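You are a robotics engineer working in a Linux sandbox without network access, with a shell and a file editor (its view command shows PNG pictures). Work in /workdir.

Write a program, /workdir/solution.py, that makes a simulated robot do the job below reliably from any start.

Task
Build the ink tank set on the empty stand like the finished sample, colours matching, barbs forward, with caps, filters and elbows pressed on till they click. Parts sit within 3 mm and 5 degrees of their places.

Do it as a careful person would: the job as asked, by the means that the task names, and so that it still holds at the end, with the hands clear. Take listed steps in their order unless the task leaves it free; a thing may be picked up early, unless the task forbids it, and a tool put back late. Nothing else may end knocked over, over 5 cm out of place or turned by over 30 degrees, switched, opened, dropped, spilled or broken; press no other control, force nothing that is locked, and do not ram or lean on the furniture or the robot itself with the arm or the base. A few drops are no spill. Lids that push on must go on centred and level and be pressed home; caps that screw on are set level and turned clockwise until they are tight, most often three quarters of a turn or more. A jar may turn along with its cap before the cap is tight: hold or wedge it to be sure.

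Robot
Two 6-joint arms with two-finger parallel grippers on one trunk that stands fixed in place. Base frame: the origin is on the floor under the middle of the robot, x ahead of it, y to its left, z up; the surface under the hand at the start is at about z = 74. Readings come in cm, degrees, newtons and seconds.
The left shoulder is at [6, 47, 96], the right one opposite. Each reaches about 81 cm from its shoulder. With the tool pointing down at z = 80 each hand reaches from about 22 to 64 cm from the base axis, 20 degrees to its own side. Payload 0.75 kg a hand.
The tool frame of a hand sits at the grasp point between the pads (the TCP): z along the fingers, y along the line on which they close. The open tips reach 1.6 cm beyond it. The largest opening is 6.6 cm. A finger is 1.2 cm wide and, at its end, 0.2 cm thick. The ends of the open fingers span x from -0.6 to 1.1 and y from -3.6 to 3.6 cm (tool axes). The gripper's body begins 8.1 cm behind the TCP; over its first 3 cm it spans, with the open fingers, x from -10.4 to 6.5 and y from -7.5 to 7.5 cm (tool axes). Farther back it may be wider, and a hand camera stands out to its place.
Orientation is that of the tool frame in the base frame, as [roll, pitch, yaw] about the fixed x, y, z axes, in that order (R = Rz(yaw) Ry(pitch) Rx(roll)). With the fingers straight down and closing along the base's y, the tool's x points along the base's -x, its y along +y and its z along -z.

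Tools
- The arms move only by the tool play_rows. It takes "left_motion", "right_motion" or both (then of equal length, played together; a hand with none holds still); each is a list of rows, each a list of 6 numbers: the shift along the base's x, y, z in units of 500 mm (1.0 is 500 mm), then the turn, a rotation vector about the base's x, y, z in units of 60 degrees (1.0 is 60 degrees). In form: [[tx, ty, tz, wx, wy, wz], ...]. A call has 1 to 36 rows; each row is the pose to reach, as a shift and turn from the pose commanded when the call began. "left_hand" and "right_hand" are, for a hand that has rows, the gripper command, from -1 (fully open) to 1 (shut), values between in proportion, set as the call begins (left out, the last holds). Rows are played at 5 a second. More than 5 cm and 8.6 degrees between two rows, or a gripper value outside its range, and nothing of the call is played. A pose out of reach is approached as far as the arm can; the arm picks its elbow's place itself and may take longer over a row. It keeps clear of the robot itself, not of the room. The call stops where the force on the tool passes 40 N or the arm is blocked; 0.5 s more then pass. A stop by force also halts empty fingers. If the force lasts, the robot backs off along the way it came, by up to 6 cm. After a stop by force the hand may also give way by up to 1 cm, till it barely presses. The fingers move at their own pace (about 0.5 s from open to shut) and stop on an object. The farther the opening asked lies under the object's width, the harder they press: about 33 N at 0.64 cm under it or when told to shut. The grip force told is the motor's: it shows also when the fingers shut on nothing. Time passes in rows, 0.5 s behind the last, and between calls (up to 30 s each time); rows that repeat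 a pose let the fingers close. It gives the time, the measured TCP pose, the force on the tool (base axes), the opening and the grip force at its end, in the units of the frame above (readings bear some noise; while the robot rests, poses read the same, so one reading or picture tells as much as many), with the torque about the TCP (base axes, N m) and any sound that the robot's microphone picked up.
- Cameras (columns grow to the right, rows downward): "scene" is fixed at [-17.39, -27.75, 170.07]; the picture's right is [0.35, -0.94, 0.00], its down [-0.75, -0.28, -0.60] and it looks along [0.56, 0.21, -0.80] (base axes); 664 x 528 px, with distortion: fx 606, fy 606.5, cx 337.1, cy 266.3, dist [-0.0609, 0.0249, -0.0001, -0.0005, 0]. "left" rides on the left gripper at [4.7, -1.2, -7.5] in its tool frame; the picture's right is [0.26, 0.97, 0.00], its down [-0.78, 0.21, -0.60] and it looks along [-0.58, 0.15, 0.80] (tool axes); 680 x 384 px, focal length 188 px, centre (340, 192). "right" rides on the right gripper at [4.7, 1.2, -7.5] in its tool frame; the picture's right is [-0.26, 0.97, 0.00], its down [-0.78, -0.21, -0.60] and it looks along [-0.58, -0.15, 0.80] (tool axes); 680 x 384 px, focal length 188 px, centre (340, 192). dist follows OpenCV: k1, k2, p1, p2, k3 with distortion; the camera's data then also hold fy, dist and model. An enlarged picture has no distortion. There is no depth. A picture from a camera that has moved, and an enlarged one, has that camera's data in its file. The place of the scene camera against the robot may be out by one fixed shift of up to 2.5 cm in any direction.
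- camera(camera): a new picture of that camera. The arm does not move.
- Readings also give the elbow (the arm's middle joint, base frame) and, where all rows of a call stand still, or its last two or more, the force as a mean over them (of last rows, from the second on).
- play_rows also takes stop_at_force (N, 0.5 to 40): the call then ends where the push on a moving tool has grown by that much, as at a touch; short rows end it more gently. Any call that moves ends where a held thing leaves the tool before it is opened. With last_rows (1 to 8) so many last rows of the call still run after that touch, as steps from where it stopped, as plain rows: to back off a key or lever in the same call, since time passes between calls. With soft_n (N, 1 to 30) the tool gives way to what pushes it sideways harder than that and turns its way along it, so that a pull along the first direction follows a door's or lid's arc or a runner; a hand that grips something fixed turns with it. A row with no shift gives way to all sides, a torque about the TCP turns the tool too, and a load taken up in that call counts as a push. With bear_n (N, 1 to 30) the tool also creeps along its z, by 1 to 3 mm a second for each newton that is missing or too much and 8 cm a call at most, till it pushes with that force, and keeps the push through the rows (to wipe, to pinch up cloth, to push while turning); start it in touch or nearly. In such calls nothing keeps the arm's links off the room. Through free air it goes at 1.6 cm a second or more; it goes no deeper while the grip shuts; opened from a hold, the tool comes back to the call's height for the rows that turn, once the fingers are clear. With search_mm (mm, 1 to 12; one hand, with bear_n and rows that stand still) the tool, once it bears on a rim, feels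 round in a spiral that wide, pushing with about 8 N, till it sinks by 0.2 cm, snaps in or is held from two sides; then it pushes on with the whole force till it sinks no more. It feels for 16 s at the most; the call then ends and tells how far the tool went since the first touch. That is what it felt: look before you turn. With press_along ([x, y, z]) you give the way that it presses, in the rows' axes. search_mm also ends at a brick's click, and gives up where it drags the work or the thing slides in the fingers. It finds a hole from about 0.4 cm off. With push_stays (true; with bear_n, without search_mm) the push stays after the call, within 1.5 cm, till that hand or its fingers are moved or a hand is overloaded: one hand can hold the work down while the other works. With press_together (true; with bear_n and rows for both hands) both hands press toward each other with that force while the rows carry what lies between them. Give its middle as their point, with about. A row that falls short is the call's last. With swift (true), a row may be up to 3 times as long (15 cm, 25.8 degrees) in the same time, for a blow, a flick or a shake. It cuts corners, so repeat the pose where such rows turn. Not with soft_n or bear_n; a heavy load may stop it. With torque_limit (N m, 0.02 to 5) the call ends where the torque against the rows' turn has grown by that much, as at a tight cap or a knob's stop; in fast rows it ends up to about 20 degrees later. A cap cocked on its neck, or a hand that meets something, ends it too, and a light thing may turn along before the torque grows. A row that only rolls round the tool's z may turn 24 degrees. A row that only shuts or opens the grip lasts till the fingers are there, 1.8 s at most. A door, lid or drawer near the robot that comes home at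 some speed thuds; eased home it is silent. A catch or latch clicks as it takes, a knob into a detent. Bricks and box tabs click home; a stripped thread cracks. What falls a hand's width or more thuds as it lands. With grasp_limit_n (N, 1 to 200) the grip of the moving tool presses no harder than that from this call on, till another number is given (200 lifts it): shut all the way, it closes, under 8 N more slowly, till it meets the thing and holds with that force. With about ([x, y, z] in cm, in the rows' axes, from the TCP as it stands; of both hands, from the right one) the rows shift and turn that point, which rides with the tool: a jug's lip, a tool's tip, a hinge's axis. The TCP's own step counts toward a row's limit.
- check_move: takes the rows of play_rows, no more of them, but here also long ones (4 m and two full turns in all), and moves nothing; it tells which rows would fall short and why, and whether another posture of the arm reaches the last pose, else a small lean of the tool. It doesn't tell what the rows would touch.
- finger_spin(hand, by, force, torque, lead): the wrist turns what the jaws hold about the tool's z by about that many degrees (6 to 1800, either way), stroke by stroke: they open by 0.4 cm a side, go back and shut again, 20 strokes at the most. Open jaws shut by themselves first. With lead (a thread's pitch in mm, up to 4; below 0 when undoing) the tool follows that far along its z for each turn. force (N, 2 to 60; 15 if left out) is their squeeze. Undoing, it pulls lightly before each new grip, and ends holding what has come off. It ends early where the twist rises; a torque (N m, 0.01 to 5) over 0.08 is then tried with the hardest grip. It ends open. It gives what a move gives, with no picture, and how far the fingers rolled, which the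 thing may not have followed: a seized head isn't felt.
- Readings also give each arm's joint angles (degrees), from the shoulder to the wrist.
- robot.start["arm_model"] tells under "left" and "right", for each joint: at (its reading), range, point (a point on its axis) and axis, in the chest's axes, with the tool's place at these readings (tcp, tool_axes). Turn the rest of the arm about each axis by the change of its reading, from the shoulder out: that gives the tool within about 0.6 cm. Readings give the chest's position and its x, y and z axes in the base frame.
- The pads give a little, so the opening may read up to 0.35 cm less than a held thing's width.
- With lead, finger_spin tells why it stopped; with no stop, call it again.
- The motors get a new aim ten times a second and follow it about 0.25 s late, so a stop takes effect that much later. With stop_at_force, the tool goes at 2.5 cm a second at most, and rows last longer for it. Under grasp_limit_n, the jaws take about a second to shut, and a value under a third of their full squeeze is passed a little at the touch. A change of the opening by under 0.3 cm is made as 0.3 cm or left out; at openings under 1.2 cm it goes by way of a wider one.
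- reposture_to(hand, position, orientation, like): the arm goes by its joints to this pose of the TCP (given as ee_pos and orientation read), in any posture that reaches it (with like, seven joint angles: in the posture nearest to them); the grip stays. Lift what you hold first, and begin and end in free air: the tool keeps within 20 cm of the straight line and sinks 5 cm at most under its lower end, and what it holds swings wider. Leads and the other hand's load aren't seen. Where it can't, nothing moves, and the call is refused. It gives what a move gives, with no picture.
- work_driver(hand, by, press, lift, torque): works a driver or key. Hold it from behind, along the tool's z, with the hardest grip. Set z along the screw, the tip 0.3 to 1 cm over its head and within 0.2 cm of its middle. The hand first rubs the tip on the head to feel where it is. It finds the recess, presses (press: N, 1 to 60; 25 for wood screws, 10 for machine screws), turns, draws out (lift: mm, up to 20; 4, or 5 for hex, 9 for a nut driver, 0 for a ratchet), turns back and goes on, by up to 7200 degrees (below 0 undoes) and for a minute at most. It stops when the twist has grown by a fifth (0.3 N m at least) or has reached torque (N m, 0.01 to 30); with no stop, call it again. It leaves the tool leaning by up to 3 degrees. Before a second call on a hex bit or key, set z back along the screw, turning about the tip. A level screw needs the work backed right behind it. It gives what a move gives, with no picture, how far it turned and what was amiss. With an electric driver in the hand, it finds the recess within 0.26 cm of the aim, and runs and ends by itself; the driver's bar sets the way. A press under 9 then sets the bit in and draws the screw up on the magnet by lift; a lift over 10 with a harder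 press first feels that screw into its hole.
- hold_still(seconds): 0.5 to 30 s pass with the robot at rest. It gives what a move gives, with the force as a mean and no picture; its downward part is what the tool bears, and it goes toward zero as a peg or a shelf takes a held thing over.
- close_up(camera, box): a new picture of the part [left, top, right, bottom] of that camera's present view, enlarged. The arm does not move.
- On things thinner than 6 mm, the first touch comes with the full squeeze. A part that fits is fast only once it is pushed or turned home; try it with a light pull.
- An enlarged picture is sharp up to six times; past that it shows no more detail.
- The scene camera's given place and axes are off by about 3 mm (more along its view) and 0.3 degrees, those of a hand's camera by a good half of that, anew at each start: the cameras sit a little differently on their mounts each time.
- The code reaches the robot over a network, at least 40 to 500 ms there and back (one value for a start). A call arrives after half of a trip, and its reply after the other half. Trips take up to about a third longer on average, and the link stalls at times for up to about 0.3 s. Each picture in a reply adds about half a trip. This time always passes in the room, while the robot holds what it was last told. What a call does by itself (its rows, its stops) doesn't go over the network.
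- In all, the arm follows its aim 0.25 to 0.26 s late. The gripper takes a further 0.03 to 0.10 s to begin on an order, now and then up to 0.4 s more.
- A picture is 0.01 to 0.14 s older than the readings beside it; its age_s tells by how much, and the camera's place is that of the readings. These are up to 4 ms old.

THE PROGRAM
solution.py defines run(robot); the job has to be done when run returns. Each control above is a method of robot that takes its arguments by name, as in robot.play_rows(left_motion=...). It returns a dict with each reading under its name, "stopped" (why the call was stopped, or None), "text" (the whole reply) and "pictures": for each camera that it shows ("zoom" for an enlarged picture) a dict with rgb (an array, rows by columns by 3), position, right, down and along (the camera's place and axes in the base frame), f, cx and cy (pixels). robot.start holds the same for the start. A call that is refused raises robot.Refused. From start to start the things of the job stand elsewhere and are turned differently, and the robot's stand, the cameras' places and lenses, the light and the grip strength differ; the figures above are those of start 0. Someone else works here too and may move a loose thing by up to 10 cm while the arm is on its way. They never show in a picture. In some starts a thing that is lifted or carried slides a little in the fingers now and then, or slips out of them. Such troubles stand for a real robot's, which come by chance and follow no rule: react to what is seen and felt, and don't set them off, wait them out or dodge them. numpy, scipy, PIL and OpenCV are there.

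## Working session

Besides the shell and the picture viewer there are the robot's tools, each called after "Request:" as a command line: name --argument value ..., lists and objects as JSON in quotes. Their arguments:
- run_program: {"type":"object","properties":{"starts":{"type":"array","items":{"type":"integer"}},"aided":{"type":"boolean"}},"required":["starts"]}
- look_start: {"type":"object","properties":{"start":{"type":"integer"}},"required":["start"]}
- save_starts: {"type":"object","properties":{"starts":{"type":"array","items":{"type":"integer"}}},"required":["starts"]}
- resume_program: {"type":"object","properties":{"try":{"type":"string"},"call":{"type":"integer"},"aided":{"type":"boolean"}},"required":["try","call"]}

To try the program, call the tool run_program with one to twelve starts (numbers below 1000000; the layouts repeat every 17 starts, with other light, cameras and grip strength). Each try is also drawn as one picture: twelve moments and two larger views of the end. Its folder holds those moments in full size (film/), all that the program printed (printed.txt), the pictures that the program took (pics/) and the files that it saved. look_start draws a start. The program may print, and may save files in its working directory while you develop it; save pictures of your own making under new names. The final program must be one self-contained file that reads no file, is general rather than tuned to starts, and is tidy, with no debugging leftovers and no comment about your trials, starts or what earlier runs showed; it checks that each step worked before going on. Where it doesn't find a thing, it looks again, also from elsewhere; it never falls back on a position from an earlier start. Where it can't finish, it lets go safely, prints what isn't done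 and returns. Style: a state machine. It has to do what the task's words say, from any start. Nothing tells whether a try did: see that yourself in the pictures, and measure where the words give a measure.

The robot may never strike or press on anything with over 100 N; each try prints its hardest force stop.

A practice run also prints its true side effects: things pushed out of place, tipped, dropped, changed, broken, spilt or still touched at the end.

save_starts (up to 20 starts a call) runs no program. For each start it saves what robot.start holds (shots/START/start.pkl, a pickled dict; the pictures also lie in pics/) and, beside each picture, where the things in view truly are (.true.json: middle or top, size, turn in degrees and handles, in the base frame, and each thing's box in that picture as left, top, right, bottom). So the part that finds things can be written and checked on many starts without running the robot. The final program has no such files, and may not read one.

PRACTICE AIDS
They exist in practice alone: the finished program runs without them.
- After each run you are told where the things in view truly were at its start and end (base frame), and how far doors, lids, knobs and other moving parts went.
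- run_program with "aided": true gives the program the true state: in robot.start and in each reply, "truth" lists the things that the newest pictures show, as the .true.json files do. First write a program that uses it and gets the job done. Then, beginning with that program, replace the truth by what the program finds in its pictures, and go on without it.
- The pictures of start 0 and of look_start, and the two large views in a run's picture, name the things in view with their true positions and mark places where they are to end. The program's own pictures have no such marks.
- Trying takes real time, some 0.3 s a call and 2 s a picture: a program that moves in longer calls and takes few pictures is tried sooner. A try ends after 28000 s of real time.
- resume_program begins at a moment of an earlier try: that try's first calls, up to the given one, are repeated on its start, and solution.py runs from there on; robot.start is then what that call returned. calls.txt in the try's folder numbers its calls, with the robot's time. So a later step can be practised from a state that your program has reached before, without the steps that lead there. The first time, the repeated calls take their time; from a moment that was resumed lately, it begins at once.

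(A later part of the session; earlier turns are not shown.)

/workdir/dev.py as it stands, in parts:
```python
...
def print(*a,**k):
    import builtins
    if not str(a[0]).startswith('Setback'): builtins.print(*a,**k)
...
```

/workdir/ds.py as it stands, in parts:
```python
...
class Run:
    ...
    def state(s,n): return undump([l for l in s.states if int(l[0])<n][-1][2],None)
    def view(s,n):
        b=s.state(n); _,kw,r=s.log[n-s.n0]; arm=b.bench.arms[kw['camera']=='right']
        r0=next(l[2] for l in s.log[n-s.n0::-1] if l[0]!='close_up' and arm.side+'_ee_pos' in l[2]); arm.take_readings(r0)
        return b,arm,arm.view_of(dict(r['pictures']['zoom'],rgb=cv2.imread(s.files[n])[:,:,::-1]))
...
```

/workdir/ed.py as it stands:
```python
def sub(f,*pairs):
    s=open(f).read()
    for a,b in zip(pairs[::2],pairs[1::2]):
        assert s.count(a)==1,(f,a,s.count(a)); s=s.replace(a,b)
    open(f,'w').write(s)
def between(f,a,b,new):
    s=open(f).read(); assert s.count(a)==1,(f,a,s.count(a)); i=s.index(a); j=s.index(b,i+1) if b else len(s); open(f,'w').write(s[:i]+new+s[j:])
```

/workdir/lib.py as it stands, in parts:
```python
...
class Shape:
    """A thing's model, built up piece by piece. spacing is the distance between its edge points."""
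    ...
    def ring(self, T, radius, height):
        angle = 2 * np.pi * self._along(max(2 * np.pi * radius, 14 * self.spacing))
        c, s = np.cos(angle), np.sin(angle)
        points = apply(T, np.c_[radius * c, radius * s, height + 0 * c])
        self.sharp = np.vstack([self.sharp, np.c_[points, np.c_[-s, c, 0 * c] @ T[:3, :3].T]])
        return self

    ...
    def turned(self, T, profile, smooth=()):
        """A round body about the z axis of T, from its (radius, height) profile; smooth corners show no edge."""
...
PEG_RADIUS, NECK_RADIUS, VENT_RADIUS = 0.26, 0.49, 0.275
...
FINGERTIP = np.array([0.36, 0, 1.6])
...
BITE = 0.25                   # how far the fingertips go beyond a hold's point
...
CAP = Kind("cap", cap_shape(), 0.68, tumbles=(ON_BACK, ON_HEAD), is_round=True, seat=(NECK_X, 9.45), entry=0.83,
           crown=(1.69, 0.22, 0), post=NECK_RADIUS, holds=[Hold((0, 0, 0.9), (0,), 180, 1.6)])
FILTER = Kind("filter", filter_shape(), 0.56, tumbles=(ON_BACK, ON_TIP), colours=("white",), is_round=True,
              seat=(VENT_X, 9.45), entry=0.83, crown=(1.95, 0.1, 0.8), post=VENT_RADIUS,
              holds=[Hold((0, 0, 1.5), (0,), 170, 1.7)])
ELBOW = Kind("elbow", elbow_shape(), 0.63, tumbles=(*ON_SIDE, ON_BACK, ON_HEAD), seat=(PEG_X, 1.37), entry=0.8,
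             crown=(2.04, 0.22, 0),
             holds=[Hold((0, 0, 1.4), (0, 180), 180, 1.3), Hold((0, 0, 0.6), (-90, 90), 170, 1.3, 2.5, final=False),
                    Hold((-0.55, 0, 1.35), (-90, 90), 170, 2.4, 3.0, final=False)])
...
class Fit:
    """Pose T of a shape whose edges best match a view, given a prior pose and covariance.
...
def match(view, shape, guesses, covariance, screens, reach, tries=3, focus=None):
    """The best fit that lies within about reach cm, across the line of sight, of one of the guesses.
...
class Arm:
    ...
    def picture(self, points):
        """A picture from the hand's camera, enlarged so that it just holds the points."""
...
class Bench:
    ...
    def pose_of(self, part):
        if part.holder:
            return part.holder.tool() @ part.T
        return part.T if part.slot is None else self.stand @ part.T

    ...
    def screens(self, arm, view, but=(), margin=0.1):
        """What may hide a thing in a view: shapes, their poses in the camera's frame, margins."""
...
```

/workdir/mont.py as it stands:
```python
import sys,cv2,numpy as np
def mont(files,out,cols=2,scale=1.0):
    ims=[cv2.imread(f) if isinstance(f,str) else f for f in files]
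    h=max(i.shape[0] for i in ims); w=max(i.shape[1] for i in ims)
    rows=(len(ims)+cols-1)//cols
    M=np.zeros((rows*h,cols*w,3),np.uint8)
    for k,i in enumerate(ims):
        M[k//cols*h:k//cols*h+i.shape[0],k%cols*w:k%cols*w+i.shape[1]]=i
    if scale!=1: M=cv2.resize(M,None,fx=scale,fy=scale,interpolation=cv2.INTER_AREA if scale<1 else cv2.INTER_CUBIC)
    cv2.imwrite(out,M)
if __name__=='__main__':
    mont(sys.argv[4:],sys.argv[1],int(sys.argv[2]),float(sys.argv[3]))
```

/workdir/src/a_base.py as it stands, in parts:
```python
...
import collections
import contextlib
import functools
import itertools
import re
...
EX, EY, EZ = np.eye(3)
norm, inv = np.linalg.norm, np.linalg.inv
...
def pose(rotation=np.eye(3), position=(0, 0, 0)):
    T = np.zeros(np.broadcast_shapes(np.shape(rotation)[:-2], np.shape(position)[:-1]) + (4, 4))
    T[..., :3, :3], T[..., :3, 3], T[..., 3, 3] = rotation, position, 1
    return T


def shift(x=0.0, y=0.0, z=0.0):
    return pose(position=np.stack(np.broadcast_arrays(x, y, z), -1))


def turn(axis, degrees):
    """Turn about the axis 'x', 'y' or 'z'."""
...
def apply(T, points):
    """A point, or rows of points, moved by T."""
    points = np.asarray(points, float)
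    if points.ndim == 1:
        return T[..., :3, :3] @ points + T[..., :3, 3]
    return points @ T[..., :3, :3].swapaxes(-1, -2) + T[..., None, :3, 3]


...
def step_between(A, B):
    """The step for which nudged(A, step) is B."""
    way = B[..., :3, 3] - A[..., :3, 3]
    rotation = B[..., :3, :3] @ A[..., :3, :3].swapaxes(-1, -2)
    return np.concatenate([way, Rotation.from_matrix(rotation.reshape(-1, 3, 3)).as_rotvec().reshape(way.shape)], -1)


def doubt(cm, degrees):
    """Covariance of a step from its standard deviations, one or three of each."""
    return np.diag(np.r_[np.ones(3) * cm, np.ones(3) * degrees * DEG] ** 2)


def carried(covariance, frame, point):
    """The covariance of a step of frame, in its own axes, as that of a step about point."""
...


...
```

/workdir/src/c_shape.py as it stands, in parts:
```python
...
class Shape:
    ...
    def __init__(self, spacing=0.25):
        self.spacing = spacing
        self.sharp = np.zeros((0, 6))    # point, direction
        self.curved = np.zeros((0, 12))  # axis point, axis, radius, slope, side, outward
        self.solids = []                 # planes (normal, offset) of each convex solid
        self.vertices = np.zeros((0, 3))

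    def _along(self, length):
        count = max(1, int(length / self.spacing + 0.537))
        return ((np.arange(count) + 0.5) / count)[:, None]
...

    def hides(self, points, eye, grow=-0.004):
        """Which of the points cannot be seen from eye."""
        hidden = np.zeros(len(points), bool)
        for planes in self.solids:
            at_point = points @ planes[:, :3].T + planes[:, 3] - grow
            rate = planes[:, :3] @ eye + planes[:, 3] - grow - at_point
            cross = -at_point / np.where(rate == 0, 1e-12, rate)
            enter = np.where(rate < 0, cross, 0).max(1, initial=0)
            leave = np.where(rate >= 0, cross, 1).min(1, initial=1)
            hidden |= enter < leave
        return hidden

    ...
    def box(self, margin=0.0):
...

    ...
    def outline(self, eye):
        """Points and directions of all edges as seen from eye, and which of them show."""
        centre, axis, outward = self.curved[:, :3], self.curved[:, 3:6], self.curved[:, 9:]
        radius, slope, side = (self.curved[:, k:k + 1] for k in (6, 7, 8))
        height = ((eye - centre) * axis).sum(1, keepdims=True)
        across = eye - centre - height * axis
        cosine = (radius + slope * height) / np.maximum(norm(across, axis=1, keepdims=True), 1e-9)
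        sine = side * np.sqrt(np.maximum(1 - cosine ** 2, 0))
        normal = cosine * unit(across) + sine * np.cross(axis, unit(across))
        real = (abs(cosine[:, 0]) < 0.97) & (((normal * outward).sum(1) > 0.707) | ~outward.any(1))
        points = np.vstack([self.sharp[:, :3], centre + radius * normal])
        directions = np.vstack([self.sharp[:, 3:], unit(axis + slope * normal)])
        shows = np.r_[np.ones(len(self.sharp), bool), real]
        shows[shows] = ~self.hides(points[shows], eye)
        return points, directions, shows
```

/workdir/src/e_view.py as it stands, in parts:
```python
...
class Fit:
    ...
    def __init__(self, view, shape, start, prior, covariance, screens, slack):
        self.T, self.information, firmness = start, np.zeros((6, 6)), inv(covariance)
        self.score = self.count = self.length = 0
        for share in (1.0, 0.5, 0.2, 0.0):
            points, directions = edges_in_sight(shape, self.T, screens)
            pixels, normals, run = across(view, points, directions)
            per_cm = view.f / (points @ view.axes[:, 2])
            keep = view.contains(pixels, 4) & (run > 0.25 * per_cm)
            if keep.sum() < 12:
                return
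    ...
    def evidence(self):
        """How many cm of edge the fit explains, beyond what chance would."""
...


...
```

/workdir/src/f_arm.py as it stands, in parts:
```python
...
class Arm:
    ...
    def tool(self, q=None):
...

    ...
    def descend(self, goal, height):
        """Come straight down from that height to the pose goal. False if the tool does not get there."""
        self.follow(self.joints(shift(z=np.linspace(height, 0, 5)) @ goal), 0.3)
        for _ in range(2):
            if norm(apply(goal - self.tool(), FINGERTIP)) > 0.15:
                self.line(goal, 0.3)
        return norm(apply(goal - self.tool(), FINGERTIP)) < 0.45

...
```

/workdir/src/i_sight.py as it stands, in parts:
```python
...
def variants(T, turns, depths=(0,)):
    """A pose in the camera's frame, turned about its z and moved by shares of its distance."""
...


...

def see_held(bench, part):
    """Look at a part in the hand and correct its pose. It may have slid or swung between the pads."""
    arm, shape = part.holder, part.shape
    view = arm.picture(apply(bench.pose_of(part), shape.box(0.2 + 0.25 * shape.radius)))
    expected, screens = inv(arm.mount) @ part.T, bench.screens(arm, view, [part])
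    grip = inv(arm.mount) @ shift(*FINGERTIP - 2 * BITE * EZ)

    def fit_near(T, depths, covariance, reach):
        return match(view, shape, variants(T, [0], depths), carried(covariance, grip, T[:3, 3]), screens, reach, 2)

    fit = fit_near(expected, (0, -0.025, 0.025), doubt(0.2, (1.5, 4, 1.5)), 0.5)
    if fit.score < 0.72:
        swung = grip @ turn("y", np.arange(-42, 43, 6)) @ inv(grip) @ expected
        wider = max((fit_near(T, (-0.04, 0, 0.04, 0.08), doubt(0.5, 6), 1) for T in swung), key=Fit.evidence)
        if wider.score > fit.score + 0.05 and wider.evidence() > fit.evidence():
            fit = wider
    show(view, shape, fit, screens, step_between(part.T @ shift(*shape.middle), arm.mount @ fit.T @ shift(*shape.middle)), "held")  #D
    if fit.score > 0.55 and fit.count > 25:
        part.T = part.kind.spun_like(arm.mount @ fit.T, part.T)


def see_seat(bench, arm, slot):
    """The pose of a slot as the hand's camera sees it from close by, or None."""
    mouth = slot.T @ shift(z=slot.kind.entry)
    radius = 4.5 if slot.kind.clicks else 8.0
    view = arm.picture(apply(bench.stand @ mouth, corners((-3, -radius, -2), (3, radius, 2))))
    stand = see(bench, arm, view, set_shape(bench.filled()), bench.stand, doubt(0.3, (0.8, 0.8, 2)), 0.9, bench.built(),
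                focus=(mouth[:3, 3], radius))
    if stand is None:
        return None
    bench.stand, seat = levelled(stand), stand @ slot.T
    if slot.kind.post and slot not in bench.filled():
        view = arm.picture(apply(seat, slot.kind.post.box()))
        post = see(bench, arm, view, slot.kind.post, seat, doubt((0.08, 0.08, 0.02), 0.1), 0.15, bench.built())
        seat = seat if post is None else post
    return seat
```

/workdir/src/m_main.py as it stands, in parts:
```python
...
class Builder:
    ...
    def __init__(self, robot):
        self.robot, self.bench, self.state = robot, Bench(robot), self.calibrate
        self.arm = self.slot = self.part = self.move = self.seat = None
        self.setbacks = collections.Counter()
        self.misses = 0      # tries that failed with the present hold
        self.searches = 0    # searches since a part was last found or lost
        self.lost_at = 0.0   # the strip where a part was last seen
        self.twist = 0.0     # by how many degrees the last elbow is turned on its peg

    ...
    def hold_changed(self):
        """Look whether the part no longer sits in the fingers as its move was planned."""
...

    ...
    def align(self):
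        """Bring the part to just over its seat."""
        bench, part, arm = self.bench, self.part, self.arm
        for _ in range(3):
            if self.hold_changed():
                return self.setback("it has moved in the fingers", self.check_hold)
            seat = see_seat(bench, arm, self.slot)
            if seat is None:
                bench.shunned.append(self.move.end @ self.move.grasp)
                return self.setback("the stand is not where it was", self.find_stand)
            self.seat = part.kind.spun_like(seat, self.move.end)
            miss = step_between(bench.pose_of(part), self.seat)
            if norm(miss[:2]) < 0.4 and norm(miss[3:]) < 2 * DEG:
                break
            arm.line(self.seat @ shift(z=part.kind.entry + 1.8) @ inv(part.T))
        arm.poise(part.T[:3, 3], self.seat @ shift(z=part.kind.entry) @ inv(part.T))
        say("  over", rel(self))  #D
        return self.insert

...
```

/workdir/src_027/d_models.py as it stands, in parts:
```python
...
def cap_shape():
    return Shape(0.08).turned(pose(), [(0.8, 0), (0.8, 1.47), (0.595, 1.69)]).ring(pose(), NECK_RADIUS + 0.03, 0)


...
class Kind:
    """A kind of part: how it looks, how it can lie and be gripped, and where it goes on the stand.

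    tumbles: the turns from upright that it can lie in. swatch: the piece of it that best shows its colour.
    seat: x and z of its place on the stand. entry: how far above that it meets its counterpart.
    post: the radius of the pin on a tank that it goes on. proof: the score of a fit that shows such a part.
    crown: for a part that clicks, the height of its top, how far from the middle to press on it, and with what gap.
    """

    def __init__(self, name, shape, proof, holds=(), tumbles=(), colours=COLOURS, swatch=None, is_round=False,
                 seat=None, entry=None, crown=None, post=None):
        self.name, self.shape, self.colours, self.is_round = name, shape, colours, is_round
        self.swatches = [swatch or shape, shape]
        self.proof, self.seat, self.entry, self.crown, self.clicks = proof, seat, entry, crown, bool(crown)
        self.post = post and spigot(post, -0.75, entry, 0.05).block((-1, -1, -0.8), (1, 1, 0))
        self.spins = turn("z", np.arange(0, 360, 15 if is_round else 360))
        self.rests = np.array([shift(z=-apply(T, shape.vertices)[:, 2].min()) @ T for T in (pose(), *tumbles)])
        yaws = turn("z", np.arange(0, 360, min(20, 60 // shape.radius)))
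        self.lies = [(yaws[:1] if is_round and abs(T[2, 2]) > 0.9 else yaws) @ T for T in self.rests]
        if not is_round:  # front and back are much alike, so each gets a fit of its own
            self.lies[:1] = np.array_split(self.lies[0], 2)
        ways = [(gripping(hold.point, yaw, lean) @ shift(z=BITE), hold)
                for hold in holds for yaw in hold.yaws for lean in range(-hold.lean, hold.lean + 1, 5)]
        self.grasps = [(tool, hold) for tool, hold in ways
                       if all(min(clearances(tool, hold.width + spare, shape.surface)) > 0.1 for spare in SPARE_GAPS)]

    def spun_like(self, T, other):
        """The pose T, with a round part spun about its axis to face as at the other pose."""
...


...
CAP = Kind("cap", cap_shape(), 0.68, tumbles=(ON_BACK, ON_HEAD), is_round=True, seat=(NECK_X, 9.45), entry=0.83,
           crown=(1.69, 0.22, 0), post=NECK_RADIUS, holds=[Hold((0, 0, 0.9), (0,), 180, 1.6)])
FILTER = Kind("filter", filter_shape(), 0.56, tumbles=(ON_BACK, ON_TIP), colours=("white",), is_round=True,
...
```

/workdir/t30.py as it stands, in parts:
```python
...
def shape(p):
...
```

View /workdir/m.jpg

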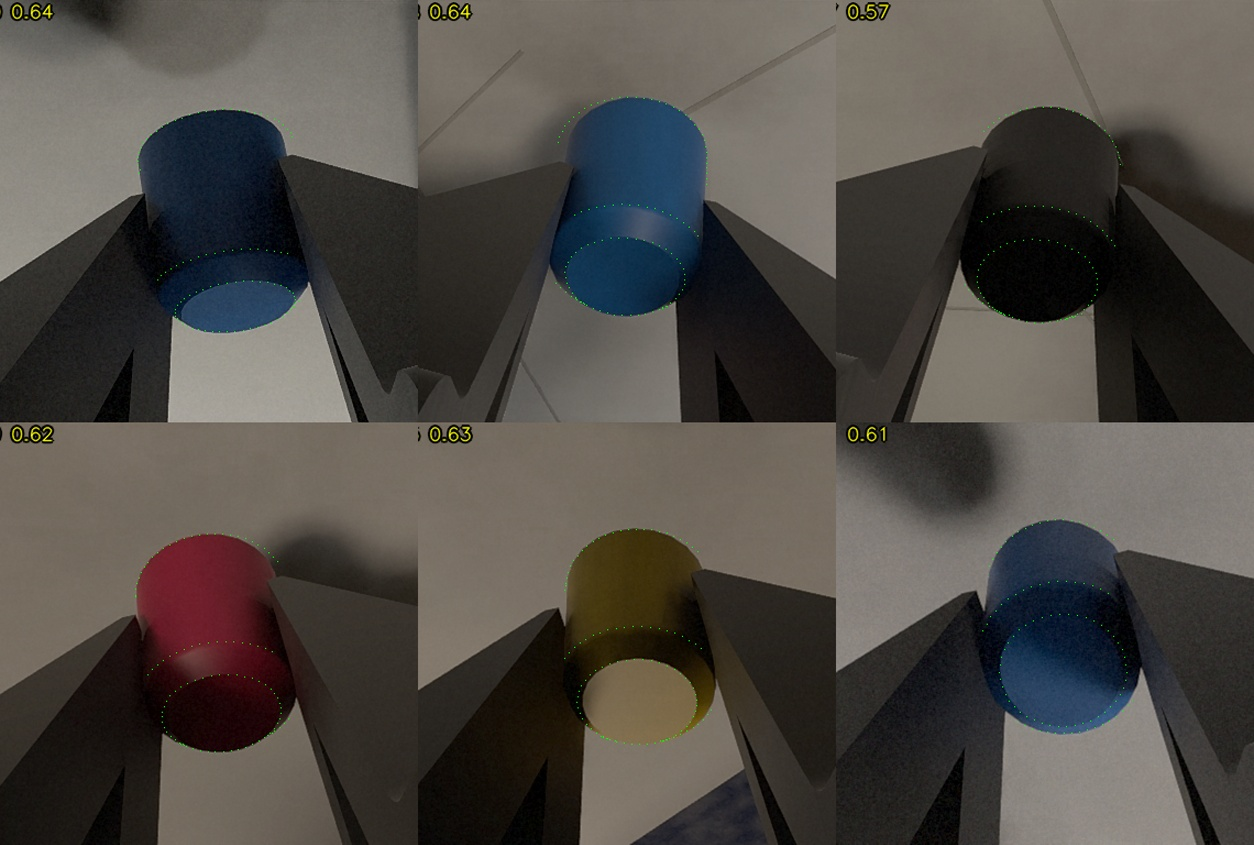

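```bash
cd /workdir; cat > t31.py <<'E'
from ds import *
import os
from scipy.optimize import minimize
for kind in (CAP,FILTER,ELBOW):
  D=[]
  for name in sorted(os.listdir('runs')):
    if not name.startswith('026'): continue
    R=Run(name); k=0
    for n,tag,T,*_ in R.fits:
        if tag!='held': continue
        b=R.state(n)
        if b.part.kind is not kind or b.next!='check_hold': continue
        k+=1
        if (k+int(name[9:]))%(3 if kind is CAP else 8): continue
        b,arm,v=R.view(n); part=b.part
        D.append((v,inv(arm.mount)@part.T,b.bench.screens(arm,v,[part]),arm.gap,name,n,arm,part))
  ims=[]
  for v,e,scr,gap,name,n,arm,part in D:
    grip=inv(arm.mount)@shift(*FINGERTIP-2*BITE*EZ); cov=carried(doubt(.2,(1.5,4,1.5)),grip,e[:3,3])
    def fit(p): E=e@np.diag([*p,1,1]); return Fit(v,kind.shape,E,E,cov,scr,.09)
    p=max(([a,b] for a in(1,1.02,1.04,1.06) for b in(.88,.9,.92,.94,.96,.98,1)),key=lambda p:fit(p).score); f=fit(p)
    T=f.T@np.diag([1/p[0],1/p[1],1,1]); mid=shift(*kind.shape.middle)
    print(kind.name,name[9:],n,gap,p,round(fit([1,1]).score,2),round(f.score,2),(step_between(part.T@mid,arm.mount@T@mid)/MM).round(1))
E
time python3 t31.py
```

```text
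cap 68 379 1.37 [1.04, 0.94] 0.65 0.85 [-0.5 -0.   2.5 -0.4  1.   0.4]
cap 68 470 1.37 [1.02, 0.92] 0.62 0.81 [-0.6 -0.  -0.1 -1.9  0.4  1.4]
cap 69 338 1.35 [1.04, 0.94] 0.6 0.81 [ 0.1  0.1  2.3  0.6  1.2 -0.2]
cap 69 417 1.4 [1.06, 0.96] 0.57 0.66 [-1.8  0.3  3.1 -0.4  1.2  0. ]
cap 70 340 1.37 [1, 0.92] 0.61 0.83 [ 0.1  0.  -0.3  0.1  0.   0. ]
cap 70 416 1.41 [1.04, 0.94] 0.61 0.77 [-1.1 -0.   0.1 -0.9  1.   0.6]
cap 71 310 1.41 [1.02, 0.94] 0.62 0.79 [-0.4  0.   0.8  0.2  0.6 -0.3]
cap 71 392 1.41 [1.04, 0.94] 0.62 0.84 [-0.2  0.   1.6 -0.3  1.1  0.4]
cap 72 337 1.4 [1.06, 0.94] 0.63 0.75 [-1.9 -0.2  1.2  2.9  1.5 -0.6]
cap 72 465 1.36 [1.06, 0.94] 0.59 0.79 [-0.9 -0.1  2.2  0.7  1.8 -0.5]
cap 73 376 1.41 [1.04, 0.94] 0.57 0.78 [-1.8 -0.2  2.9 -0.4  0.6  0.3]
cap 73 454 1.37 [1.06, 0.96] 0.55 0.79 [-2.  -0.4  4.1 -0.2  0.9  0.2]
cap 74 291 1.4 [1.04, 0.94] 0.6 0.84 [-1.3 -0.1  1.2 -4.1  0.9  1.2]
cap 74 372 1.36 [1, 0.92] 0.62 0.84 [-0.1  0.1 -0.3  0.1 -0.   0.3]
cap 74 442 1.38 [1.06, 0.94] 0.61 0.82 [-1.4 -0.1  1.1 -1.4  1.   0.8]
cap 75 460 1.37 [1.06, 0.96] 0.63 0.85 [-1.9 -0.3  1.4  4.3  1.2 -0.7]
cap 76 340 1.41 [1, 0.94] 0.57 0.77 [-0.3 -0.   1.  -0.1 -0.1  0. ]
cap 76 411 1.39 [1.06, 0.96] 0.6 0.83 [-1.2 -0.3  2.6 -1.1  2.6  0.4]
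cap 77 334 1.34 [1.04, 0.96] 0.65 0.77 [-1.2 -0.2  3.1  0.   0.4 -0. ]
cap 77 418 1.34 [1.06, 0.96] 0.65 0.88 [-1.3 -0.2  3.   0.2  1.4  0.1]
cap 78 329 1.36 [1.06, 0.94] 0.63 0.82 [-1.9 -0.3  2.   1.3  1.2  0. ]
cap 78 406 1.38 [1.06, 0.94] 0.62 0.83 [-1.  -0.3  2.6 -0.1  1.2 -0. ]
cap 81 358 1.4 [1.06, 0.94] 0.57 0.75 [-0.7 -0.2  2.1 -0.2  1.6 -0.1]
filter 68 593 1.54 [1.02, 1] 0.81 0.82 [-0.2 -0.2  0.6 -0.6  0.8  0.2]
filter 69 492 1.54 [1.02, 0.98] 0.76 0.76 [ 0.1  0.1 -0.  -0.4  0.5  0.2]
filter 70 480 1.54 [1, 1] 0.75 0.75 [ 0.2  0.  -0.1  0.4  1.  -0.2]
filter 71 476 1.55 [1.06, 1] 0.76 0.79 [ 0.3  0.  -0.2  0.6  0.4 -0.7]
filter 72 658 1.54 [1.02, 1] 0.67 0.67 [ 1.1 -0.2  0.1  2.1  2.9 -3.3]
filter 73 670 1.48 [1, 0.98] 0.83 0.86 [ 0.1 -0.  -0.7  1.2  0.6 -0.8]
filter 76 564 1.53 [1, 1] 0.73 0.73 [-0.2  0.2 -1.1 -1.5  0.1  1.5]
filter 77 542 1.55 [1.04, 0.98] 0.78 0.79 [-0.7 -0.2  0.1  1.1  1.6 -0.3]
filter 78 462 1.52 [1.06, 1] 0.72 0.74 [-1.  -0.2  1.5  0.2  2.5 -0. ]
elbow 68 740 1.18 [1, 1] 0.9 0.9 [-0.2  0.1 -0.4  0.   0.6  0.2]
elbow 69 670 1.19 [1, 1] 0.94 0.94 [-0.3 -0.1 -0.2  0.6 -0.3 -0.4]
elbow 70 643 1.2 [1, 1] 0.9 0.9 [-0.3 -0.1 -0.9 -0.2  0.1 -0. ]
elbow 71 644 1.18 [1.02, 1] 0.87 0.87 [-0.7 -0.2  0.7  0.7  0.6 -1.1]
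elbow 73 849 1.18 [1, 1] 0.88 0.88 [ 0.1  0.  -0.8 -0.1  0.1 -0.7]
elbow 74 734 2.3 [1, 0.9] 0.84 0.85 [-0.2 -0.1 -0.2 -0.8 -3.7 -1.3]
elbow 75 746 1.18 [1, 1] 0.89 0.89 [ 0.1  0.  -0.1  0.1 -0.8  0.9]
elbow 76 685 1.19 [1.02, 1] 0.88 0.88 [-1.  -0.3  0.7 -0.3  0.4  0.6]
elbow 77 689 1.18 [1, 1] 0.86 0.86 [-0.1  0.1 -0.6 -0.1  0.1  0.2]
elbow 78 568 1.18 [1.04, 1] 0.85 0.86 [-1.1  0.1  1.7 -0.1  1.1  0.1]
real	0m17.667s
user	0m17.718s
sys	0m0.128s
```

```bash
cd /workdir && cat > t31.py <<'E'
from ds import *
import os
from scipy.optimize import minimize
kind=CAP; D=[]
for name in sorted(os.listdir('runs')):
    if not name.startswith('026'): continue
    R=Run(name); k=0
    for n,tag,T,*_ in R.fits:
        if tag!='held': continue
        b=R.state(n)
        if b.part.kind is not kind or b.next!='check_hold' or b.misses: continue
        k+=1
        if (k+int(name[9:]))%2: continue
        b,arm,v=R.view(n); part=b.part
        D.append((v,inv(arm.mount)@part.T,b.bench.screens(arm,v,[part]),arm.gap,name,n,arm,part))
S=Shape(0.08).turned(pose(),[(.8,0),(.8,1.475),(.584,1.69)]).ring(pose(),NECK_RADIUS+.03,0)
def ev(p):
    out=[]
    for v,e,scr,gap,name,n,arm,part in D:
        grip=inv(arm.mount)@shift(*FINGERTIP-2*BITE*EZ); cov=carried(doubt(.2,(1.5,4,1.5)),grip,e[:3,3]); mid=shift(*S.middle); Q=mid@np.diag([*p,1])@inv(mid)
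        f=Fit(v,S,e@Q,e@Q,cov,scr,.09); out.append(np.r_[f.score,step_between(part.T@mid,arm.mount@f.T@inv(Q)@mid)/MM])
    return np.array(out)
print(len(D))
for sx in(.98,1,1.02,1.04):
    p0=np.array([.915*sx,sx]); r=minimize(lambda p:-ev([sx,*p])[:,0].mean(),p0,method='Nelder-Mead',options=dict(initial_simplex=np.vstack([p0,p0-.015*np.eye(2)]),maxfev=30)); o=ev([sx,*r.x])
    print(sx,r.x.round(3).tolist(),o[:,0].mean().round(3),o[:,0].min().round(2),np.median(o[:,1:],0),o[:,1:].std(0))
E
time python3 t31.py
```

```text
30
0.98 [0.916, 0.985] 0.8 0.73 [ 0.56  0.26 -1.31  0.08 -0.43 -0.08] [0.43 0.21 0.64 1.41 0.29 0.56]
1 [0.934, 1.005] 0.806 0.74 [-0.29  0.03  0.44  0.08 -0.44 -0.09] [0.44 0.07 0.66 1.41 0.29 0.56]
1.02 [0.956, 1.026] 0.81 0.74 [-1.19 -0.19  2.28  0.07 -0.46 -0.07] [0.45 0.17 0.68 1.42 0.3  0.57]
1.04 [0.969, 1.036] 0.813 0.75 [-1.8  -0.35  3.53  0.03 -0.3  -0.03] [0.44 0.28 0.67 1.43 0.28 0.57]
real	0m39.722s
user	0m39.801s
sys	0m0.108s
```

```bash
cd /workdir && python3 - <<'E'
from ed import *
sub('src/a_base.py','import contextlib\n','import contextlib\nimport copy\n')
sub('src/c_shape.py','''        self.vertices = np.zeros((0, 3))

''','''        self.vertices = np.zeros((0, 3))
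        self.stretch = np.ones(3)        # of the outline, along each axis

''','''    def hides(self,''','''    def narrowed(self, share):
        """This shape as it looks when it is squeezed to that share of its width along y."""
        other = copy.copy(self)
        other.stretch = np.array([1, share, 1])
        return other

    def hides(self,''','''        centre, axis, outward = self.curved[:, :3]''','''        eye = eye / self.stretch
        centre, axis, outward = self.curved[:, :3]''','''        return points, directions, shows
''','''        return points * self.stretch, directions * self.stretch, shows
''')
sub('src/d_models.py','[(0.8, 0), (0.8, 1.47), (0.595, 1.69)]','[(0.8, 0), (0.8, 1.478), (0.584, 1.693)]',
'''and with what gap.
    """''','''and with what gap.
    give: the share of its width that it loses in a grip.
    """''','''seat=None, entry=None, crown=None, post=None):''','''seat=None, entry=None, crown=None, post=None, give=0.0):''',
'''        self.swatches = [swatch or shape, shape]
''','''        self.swatches, self.gripped = [swatch or shape, shape], shape.narrowed(1 - give)
''','post=NECK_RADIUS, holds','post=NECK_RADIUS, give=0.066, holds')
between('src/i_sight.py','def see_held','    if fit.score < 0.72','''def see_held(bench, part):
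    """Look at a part in the hand and correct its pose. It may have slid or swung between the pads."""
    arm, shape = part.holder, part.kind.gripped
    view = arm.picture(apply(bench.pose_of(part), shape.box(0.2 + 0.25 * shape.radius)))
    expected, screens = inv(arm.mount) @ part.T, bench.screens(arm, view, [part])
    grip = inv(arm.mount) @ shift(*FINGERTIP - 2 * BITE * EZ)

    def fit_near(T, depths, covariance, reach):
        return match(view, shape, variants(T, [0], depths), carried(covariance, grip, T[:3, 3]), screens, reach, 2)

    steady = Fit(view, shape, expected, expected, carried(doubt(0.05, (0.4, 1, 0.4)), grip, expected[:3, 3]), screens, 0)
    slid = fit_near(expected, (0, -0.025, 0.025), doubt(0.2, (1.5, 4, 1.5)), 0.5)
    fit = max(steady, slid, key=lambda fit: fit.score - 0.12 * norm(apply(fit.T - expected, shape.middle)))
''')
sub('src/i_sight.py','''    steady = Fit(view, shape, expected, expected, carried(doubt(0.05, (0.4, 1, 0.4)), grip, expected[:3, 3]), screens, 0)
    slid = fit_near(expected, (0, -0.025, 0.025), doubt(0.2, (1.5, 4, 1.5)), 0.5)
''','''    play = doubt(0.2, (1.5, 4, 1.5))
    steady = Fit(view, shape, expected, expected, carried(play / 16, grip, expected[:3, 3]), screens, 0)
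    slid = fit_near(expected, (0, -0.025, 0.025), play, 0.5)
''')
E
./mklib.sh; cat > t32.py <<'E'
import ds
from ds import *
import os
last={}
def show(view,shape,fit,screens,step,tag): last.update(score=fit.score,step=step/MM)
ds.show=show; S=collections.defaultdict(list)
for name in sorted(os.listdir('runs')):
    if not name.startswith('026'): continue
    R=Run(name); T=None; seen=-1
    for n,tag,T_old,*_ in R.fits:
        if tag!='held': continue
        b,arm,v=R.view(n); part=b.part; g=max(int(l[0]) for l in R.states if int(l[0])<n and l[1]=='grip')
        first=g!=seen; seen=g
        if not first: part.T=T
        arm.picture=lambda p:v; see_held(b.bench,part); T=part.T; st=last['step']
        S[part.kind.name,b.next=='press',first].append(np.r_[last['score'],norm(st[:3])])
        if (norm(st[:3])>2.2 or last['score']<.66) and b.next!='press': print(name[9:],n,b.next,b.slot,'first'*first,'misses',b.misses,round(last['score'],2),st.round(1))
for k in sorted(S): a=np.array(S[k]); print(k,len(a),a.mean(0),a[:,0].min().round(2))
E
time python3 t32.py; grep -h -B2 "the grip has missed" runs/02[346]_*/say.txt | grep -E "gap|SETB" | cut -c1-120
```

```text
68 165 align blue tank  misses 0 0.92 [ 0.6 -0.6 -2.1  0.3 -0.4  0.1]
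68 305 align black tank  misses 0 0.9 [ 0.9 -0.6  2.4  0.8 -0.1  2.3]
68 381 align red cap  misses 0 0.62 [ 0.2 -0.3 -0.2  0.1  0.1 -0.1]
68 385 align red cap  misses 0 0.61 [ 0.1 -0.1 -0.2  0.4 -0.1 -0.1]
68 412 align blue cap  misses 0 0.57 [ 0.5 -0.1 -0.7  1.8  0.5 -1.4]
68 416 align blue cap  misses 0 0.56 [ 0.3  0.1 -1.  -0.2 -2.4 -0.1]
68 444 align yellow cap  misses 0 0.65 [ 0.7 -0.2 -1.   0.4  0.1 -0.2]
68 448 align yellow cap  misses 0 0.62 [-0.2 -0.1  0.4  0.1  0.1 -0. ]
68 472 align black cap  misses 0 0.62 [ 0.1 -0.5  0.1  0.5 -0.2 -0.4]
68 476 align black cap  misses 0 0.65 [ 0.7  0.6 -1.5 -0.   2.4 -0.1]
69 240 set_down grey plate  misses 0 0.93 [ 0.4  0.1  2.6  0.2 -0.5  0. ]
69 292 align red cap  misses 0 0.55 [ 0.2 -0.4 -0.2  0.3 -0.2 -0.1]
69 296 align red cap  misses 0 0.56 [ 0.1 -0.5 -0.   0.3 -0.3 -0.2]
69 340 align blue cap  misses 0 0.56 [ 0.1 -0.5 -0.1  0.3  0.2 -0.1]
69 344 align blue cap  misses 0 0.54 [ 0.  -0.  -0.1  0.2 -0.2 -0.1]
69 374 align yellow cap  misses 0 0.55 [ 0.1  0.2 -0.2 -0.1 -0.5  0. ]
69 423 align black cap  misses 0 0.58 [ 0.3  0.3 -0.6 -0.4 -0.4  0.1]
70 311 align red cap  misses 0 0.56 [ 0.2 -0.3 -0.2  0.1  0.1 -0. ]
70 315 align red cap  misses 0 0.51 [-0.  -0.1  0.1  0.1  0.2 -0. ]
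70 387 align yellow cap  misses 0 0.63 [ 0.8  0.1 -1.3  1.  -0.2 -0.5]
70 391 align yellow cap  misses 0 0.62 [-0.2 -0.1  0.3  0.3 -0.1 -0.2]
70 418 align black cap  misses 0 0.53 [ 0.2  0.2 -0.2  0.1 -0.2 -0.1]
71 312 align red cap  misses 0 0.6 [-0.1 -0.6  0.4  0.5 -0.1 -0.4]
71 316 align red cap  misses 0 0.64 [ 0.2  0.1 -0.4 -0.2  0.1  0.3]
71 361 align blue cap  misses 0 0.57 [ 0.4  0.2 -0.7 -0.1  0.1 -0.1]
71 365 align blue cap  misses 0 0.57 [-0.1  0.1  0.1  0.   0.5 -0. ]
71 394 align yellow cap  misses 0 0.62 [ 0.  -0.4  0.2  0.6 -0.2 -0.3]
71 398 align yellow cap  misses 0 0.59 [-0.  -0.1  0.1 -0.1  0.2  0.1]
71 442 check_hold black cap first misses 0 0.74 [-1.3 -0.1 -1.8  2.7  0.  -1.2]
72 232 check_hold black tank  misses 1 0.87 [ 4.1 -0.3 -0.5  0.4  5.5  0.3]
72 318 check_hold red cap  misses 1 0.59 [-0.1  0.1  0.4  0.1  0.3  0. ]
72 320 set_down red cap  misses 1 0.57 [-0.1 -0.2  0.  -0.1 -0.5 -0.1]
72 339 align red cap  misses 0 0.62 [ 0.9  0.1 -1.6  0.2 -0.8  0. ]
72 343 align red cap  misses 0 0.64 [-0.2 -0.1  0.3 -0.6  0.5  0.2]
72 368 align blue cap  misses 0 0.58 [ 0.2 -0.3 -0.2  0.   0.1 -0. ]
72 372 align blue cap  misses 0 0.58 [ 0.3  0.3 -0.7  0.6 -0.9 -0.2]
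72 398 align yellow cap  misses 0 0.56 [ 0.1 -0.4 -0.   0.   0.1 -0. ]
72 402 align yellow cap  misses 0 0.55 [-0. -0.  0.  0. -0. -0.]
72 467 align black cap  misses 0 0.56 [ 0.1  0.4  0.1 -0.   0.  -0. ]
72 471 align black cap  misses 0 0.7 [ 3.6 -2.9  7.7  0.  42.2  0.5]
72 638 check_hold white filter first misses 0 0.69 [ 2.8  0.  -1.5  0.5  8.7 -1. ]
72 698 check_hold white filter first misses 0 0.68 [ 2.2  0.1 -2.1 -0.2  5.5  0.4]
72 756 check_hold white filter first misses 0 0.62 [ 1.1 -0.  -0.6  0.7  0.7 -1. ]
72 758 align white filter  misses 0 0.77 [ 4.2  0.   2.9 -0.2 -1.4  0.3]
73 348 align red cap  misses 0 0.58 [ 0.4 -0.1 -0.5  1.4  0.4 -1.3]
73 352 align red cap  misses 0 0.58 [-0.4 -0.5  0.7  0.  -0.5  2.2]
73 398 align blue cap  misses 0 0.55 [ 0.2 -0.4 -0.2 -0.   0.   0. ]
73 402 align blue cap  misses 0 0.55 [ 0.1 -0.  -0.2 -0.   0.   0. ]
73 433 align yellow cap  misses 0 0.65 [ 0.3 -0.3 -0.6  0.  -0.2  0.1]
73 488 align black cap  misses 0 0.57 [ 0.6 -0.  -1.3  0.7 -0.7 -0.3]
73 492 align black cap  misses 0 0.58 [-0.1 -0.   0.1 -1.8  2.3  0.9]
74 293 align red cap  misses 0 0.62 [ 0.8  0.2 -1.5  1.1 -0.1 -0.6]
74 297 align red cap  misses 0 0.56 [-0.1 -0.2  0.3 -1.  -0.   0.3]
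74 345 align blue cap  misses 0 0.58 [ 0.1  0.3 -0.2 -0.1  0.2  0. ]
74 349 align blue cap  misses 0 0.58 [ 0.   0.1 -0.  -0.   0.1  0. ]
74 397 check_hold yellow cap  misses 1 0.6 [-0.1  0.  -0.  -0.1 -0.4 -0. ]
74 399 set_down yellow cap  misses 1 0.56 [-0.3  0.1  0.5 -1.1 -0.7 -0.4]
74 417 align yellow cap  misses 0 0.63 [ 0.5 -0.1 -1.1  0.4 -0.4 -0.1]
74 444 align black cap  misses 0 0.59 [ 0.5  0.1 -0.7  2.   0.9 -1.2]
74 448 align black cap  misses 0 0.72 [ 3.4 -4.6  4.8  5.4 43.4 -6.8]
75 215 align red tank  misses 0 0.96 [ 3.2 -0.3  2.2  0.3  1.7 -0.1]
75 407 align red cap  misses 0 0.65 [-1.   0.   0.7  4.6 -2.4  0.2]
75 411 align red cap  misses 0 0.58 [ 0.1  0.1 -0.4 -0.4 -0.8  0.1]
75 435 align blue cap  misses 0 0.62 [ 0.1 -0.4  0.   0.7 -0.4 -0.6]
75 439 align blue cap  misses 0 0.62 [ 0.  -0.1 -0.  -0.   0.4  0. ]
75 466 align yellow cap  misses 0 0.64 [ 0.1 -0.4 -0.1  0.1 -0.  -0. ]
75 467 check_hold yellow cap  misses 0 0.64 [-0.  -0.   0.   0.2  0.1 -0. ]
75 469 align yellow cap  misses 0 0.64 [-0.  -0.   0.   0.  -0.1  0. ]
75 492 align black cap  misses 0 0.6 [ 1.   0.2  0.1 -2.   3.8  2. ]
75 496 align black cap  misses 0 0.62 [ 0.5 -0.1 -1.1 -0.8  3.3  0.9]
76 226 check_hold black tank  misses 1 0.87 [-1.6 -0.9 -1.7  1.1 -2.6  3.9]
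76 315 align red cap  misses 0 0.56 [ 0.3 -0.2 -0.6 -0.2 -0.4 -0. ]
76 319 align red cap  misses 0 0.55 [ 0.   0.  -0.1 -0.2 -0.  -0. ]
76 342 align blue cap  misses 0 0.63 [ 0.2 -0.4  0.1  0.1  0.4 -0.1]
76 346 align blue cap  misses 0 0.62 [-0.1 -0.1  0.1  0.1  0.  -0.1]
76 394 check_hold yellow cap  misses 1 0.55 [  0.   -0.   -2.1   0.1 -34.    0.8]
76 396 set_down yellow cap  misses 1 0.58 [-0.1 -0.   0.2 -0.1  0.1 -0. ]
76 413 align yellow cap  misses 0 0.59 [ 1.   0.1 -1.8  0.4 -0.4 -0.2]
76 417 align yellow cap  misses 0 0.6 [-0.3 -0.1  0.6  0.2 -0.3 -0.1]
76 444 align black cap  misses 0 0.53 [ 0.1  0.4 -0.  -0.1 -0.3  0.1]
76 687 set_down yellow elbow  misses 0 0.81 [ 0.4 -0.1  2.3  0.6  0.6 -0.3]
77 255 check_hold black tank  misses 1 0.89 [ 3.3  0.5 -1.9 -0.7  3.9  1.2]
77 336 align red cap  misses 0 0.62 [ 0.5  0.  -0.6  1.6  0.2 -0.5]
77 340 align red cap  misses 0 0.59 [ 0.   0.1 -0.1  0.2  0.1 -0.1]
77 391 align blue cap  misses 0 0.61 [ 0.1  0.3 -0.3 -0.6 -0.8 -0. ]
77 395 align blue cap  misses 0 0.59 [ 0.  -0.   0.  -0.  -0.  -0.1]
77 420 align yellow cap  misses 0 0.62 [ 0.2 -0.4  0.   0.6  0.  -0.1]
77 424 align yellow cap  misses 0 0.6 [-0.  -0.   0.1 -0.   0.1 -0. ]
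77 453 align black cap  misses 0 0.63 [ 1.2  0.4  0.8 -0.2  1.5  0. ]
77 457 align black cap  misses 0 0.64 [ 0.4 -0.5 -0.8  0.5  1.8 -0.4]
78 277 align red cap  misses 0 0.63 [ 0.7 -0.1 -1.4  0.  -0.  -0.1]
78 281 align red cap  misses 0 0.6 [-0.3 -0.3  0.9  0.4  0.3 -0. ]
78 306 align blue cap  misses 0 0.56 [ 0.2 -0.2 -0.2  0.8 -0.8 -0.4]
78 351 check_hold yellow cap  misses 1 0.57 [-0.8 -0.1  0.7  0.7 -3.2  0.1]
78 353 set_down yellow cap  misses 1 0.57 [-0.  -0.1 -0.3  0.1 -1.1 -0.1]
78 408 align black cap  misses 0 0.57 [ 0.5  0.  -0.7  1.8  0.8 -1.2]
78 412 align black cap  misses 0 0.51 [ 0.   0.  -0.   0.1  0.2 -0.1]
81 211 align black tank  misses 0 0.92 [ 1.2  0.   2.7 -0.5 -0.1 -2.9]
81 237 check_hold black tank  misses 1 0.89 [ 1.9  0.7 -1.1 -1.3  1.8 -2.6]
81 299 align red cap  misses 0 0.59 [ 1.3  0.3 -2.6 -0.6 -0.5  0.3]
81 303 align red cap  misses 0 0.6 [-0.9 -0.5  1.8  1.2 -0.1 -0.4]
81 328 align blue cap  misses 0 0.64 [ 0.5 -0.  -1.1  0.4 -0.4 -0.2]
81 332 align blue cap  misses 0 0.59 [ 0.1 -0.  -0.2  0.1  0.  -0.1]
81 361 align yellow cap  misses 0 0.58 [ 1.7  0.3 -0.3 -1.2  1.5  0.7]
81 365 align yellow cap  misses 0 0.59 [-0.1  0.1  0.3 -0.2 -0.2  0.1]
81 389 align black cap  misses 0 0.54 [ 0.3 -0.3 -0.2  0.1  0.4 -0. ]
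81 393 align black cap  misses 0 0.52 [ 0.6  0.  -0.8 -1.4  0.1  0.5]
('cap', False, False) 122 [0.64 0.67] 0.51
('cap', False, True) 61 [0.81 0.69] 0.7
('cap', True, False) 4 [0.58 3.5 ] 0.55
('elbow', False, False) 135 [0.88 0.31] 0.78
('elbow', False, True) 85 [0.87 0.57] 0.77
('elbow', True, False) 9 [0.88 0.32] 0.76
('filter', False, False) 104 [0.81 0.35] 0.68
('filter', False, True) 67 [0.78 0.72] 0.62
('filter', True, False) 3 [0.8  3.18] 0.69
('plate', False, False) 25 [0.87 0.24] 0.8
('plate', False, True) 16 [0.89 0.33] 0.84
('plate', True, False) 12 [0.88 0.18] 0.83
('tank', False, False) 129 [0.9  0.51] 0.76
('tank', False, True) 56 [0.9 0.5] 0.79
('tank', True, False) 50 [0.91 1.6 ] 0.83
[420]   gap 2.93 1.6 [-2.85 -1.73 -3.03 -0.37  0.46  0.21]
[421] SETBACK blue cap the grip has missed
[471]   gap 3.0 1.6 [-3.3   1.81 -3.81  0.29  0.59 -0.14]
[472] SETBACK black cap the grip has missed
real	2m32.196s
user	2m31.562s
sys	0m0.776s
```

```bash
cd /workdir; cat > t31.py <<'E'
from ds import *
import os
kind=CAP; S=CAP.shape
for name in ['026_start68','026_start70','026_start73','026_start81']:
    R=Run(name); out=[]
    for n,tag,T,*_ in R.fits:
        if tag!='held': continue
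        b=R.state(n)
        if b.part.kind is not kind: continue
        b,arm,v=R.view(n); scr=b.bench.screens(arm,v,[b.part])
        sc={k:Fit(v,S.narrowed(k),T,T,doubt(.2,3),scr,.09).score for k in(.9,.92,.934,.95,.97,.985,1,1.02,1.04)}; k=max(sc,key=sc.get)
        out.append(f"{'| ' if b.next=='check_hold' else ''}{b.next[0]}{k}:{sc[k]:.2f}")
    print(name,*out)
E
time python3 t31.py
```

```text
026_start68 | c0.934:0.86 a1:0.85 a1:0.85 | c0.934:0.82 a1:0.79 a1:0.77 | c0.934:0.86 a1:0.80 a1:0.81 | c0.934:0.79 a1.02:0.81 a1.02:0.76
026_start70 | c0.934:0.75 a1:0.76 a1.02:0.77 | c0.934:0.84 s0.934:0.85 | c0.95:0.79 a0.934:0.83 | c0.934:0.85 a1:0.81 a1:0.85 | c0.934:0.77 a1:0.78
026_start73 | c0.934:0.78 a1:0.78 a1.02:0.82 | c0.92:0.79 s0.92:0.81 | c0.934:0.82 a1.02:0.81 a1:0.79 | c0.934:0.85 a0.934:0.87 a1.02:0.86 | c0.92:0.83 s0.92:0.84 | c0.92:0.78 a0.934:0.76 a1:0.76 a1.02:0.74
026_start81 | c0.934:0.77 a1:0.81 a1.02:0.84 | c0.934:0.79 a1:0.85 a1:0.84 | c0.934:0.74 a1:0.85 a1.02:0.84 | c0.934:0.89 a1:0.71 a1:0.72
real	0m7.464s
user	0m7.573s
sys	0m0.076s
```

```bash
cd /workdir && python3 - <<'E'
from ed import *
sub('src/d_models.py','''        self.swatches, self.gripped = [swatch or shape, shape], shape.narrowed(1 - give)
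''','''        self.swatches = [swatch or shape, shape]
        self.gripped = [shape, shape.narrowed(1 - give)] if give else [shape]
''','that it loses in a grip','that it may lose in a grip')
sub('src/e_view.py','''        self.T, self.information, firmness = start, np.zeros((6, 6)), inv(covariance)''','''        self.shape, self.T, self.information, firmness = shape, start, np.zeros((6, 6)), inv(covariance)''')
between('src/i_sight.py','def see_held','def see_seat','''def see_held(bench, part):
    """Look at a part in the hand and correct its pose. It may have slid or swung between the pads."""
    arm, middle = part.holder, part.shape.middle
    view = arm.picture(apply(bench.pose_of(part), part.shape.box(0.2 + 0.25 * part.shape.radius)))
    expected, screens = inv(arm.mount) @ part.T, bench.screens(arm, view, [part])
    grip, play, fits = inv(arm.mount) @ shift(*FINGERTIP - 2 * BITE * EZ), doubt(0.2, (1.5, 4, 1.5)), []

    def fit_near(shape, T, depths, covariance, reach):
        return match(view, shape, variants(T, [0], depths), carried(covariance, grip, T[:3, 3]), screens, reach, 2)

    for shape in part.kind.gripped:
        fits.append(Fit(view, shape, expected, expected, carried(play / 16, grip, expected[:3, 3]), screens, 0))
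        fits.append(fit_near(shape, expected, (0, -0.025, 0.025), play, 0.5))
    fit = max(fits, key=lambda fit: fit.score - 0.12 * norm(apply(fit.T - expected, middle)))
    if fit.score < 0.72:
        swung = grip @ turn("y", np.arange(-42, 43, 6)) @ inv(grip) @ expected
        wider = max((fit_near(fit.shape, T, (-0.04, 0, 0.04, 0.08), doubt(0.5, 6), 1) for T in swung), key=Fit.evidence)
        if wider.score > fit.score + 0.05 and wider.evidence() > fit.evidence():
            fit = wider
    show(view, fit.shape, fit, screens, step_between(part.T @ shift(*middle), arm.mount @ fit.T @ shift(*middle)), "held")  #D
    if fit.score > 0.55 and fit.count > 25:
        part.T = part.kind.spun_like(arm.mount @ fit.T, part.T)


''')
E
./mklib.sh; time python3 t32.py | grep -v -E "tank  misses|plate  misses"
```

```text
71 442 check_hold black cap first misses 0 0.74 [-1.3 -0.1 -1.8  2.7  0.  -1.2]
72 638 check_hold white filter first misses 0 0.69 [ 2.8  0.  -1.5  0.5  8.7 -1. ]
72 698 check_hold white filter first misses 0 0.68 [ 2.2  0.1 -2.1 -0.2  5.5  0.4]
72 756 check_hold white filter first misses 0 0.62 [ 1.1 -0.  -0.6  0.7  0.7 -1. ]
72 758 align white filter  misses 0 0.77 [ 4.2  0.   2.9 -0.2 -1.4  0.3]
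76 394 check_hold yellow cap  misses 1 0.55 [  0.   -0.   -2.1   0.1 -34.    0.8]
76 687 set_down yellow elbow  misses 0 0.81 [ 0.4 -0.1  2.3  0.6  0.6 -0.3]
('cap', False, False) 122 [0.81 0.27] 0.55
('cap', False, True) 61 [0.81 0.69] 0.7
('cap', True, False) 4 [0.74 2.67] 0.55
('elbow', False, False) 135 [0.88 0.31] 0.78
('elbow', False, True) 85 [0.87 0.57] 0.77
('elbow', True, False) 9 [0.88 0.32] 0.76
('filter', False, False) 104 [0.81 0.35] 0.68
('filter', False, True) 67 [0.78 0.72] 0.62
('filter', True, False) 3 [0.8  3.18] 0.69
('plate', False, False) 25 [0.87 0.24] 0.8
('plate', False, True) 16 [0.89 0.33] 0.84
('plate', True, False) 12 [0.88 0.18] 0.83
('tank', False, False) 129 [0.9  0.51] 0.76
('tank', False, True) 56 [0.9 0.5] 0.79
('tank', True, False) 50 [0.91 1.6 ] 0.83
real	1m40.893s
user	1m40.443s
sys	0m0.636s
```

```bash
cd /workdir && python3 - <<'E'
from ed import *
sub('src/m_main.py','''            if self.hold_changed():
                return''','''            if self.hold_changed():
                self.misses += 0.5
                return''','# tries that failed with the present hold','# tries that failed with the present hold; a slide counts half')
sub('src/f_arm.py','''        for _ in range(2):
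            if norm(apply(goal - self.tool(), FINGERTIP)) > 0.15:''','''        for tolerance in (0.15, 0.15, 0.35):
            if norm(apply(goal - self.tool(), FINGERTIP)) > tolerance:''')
E
./mk.sh e13.py && rm -rf src_028 && cp -r src src_028
```

```text
(no output)
```

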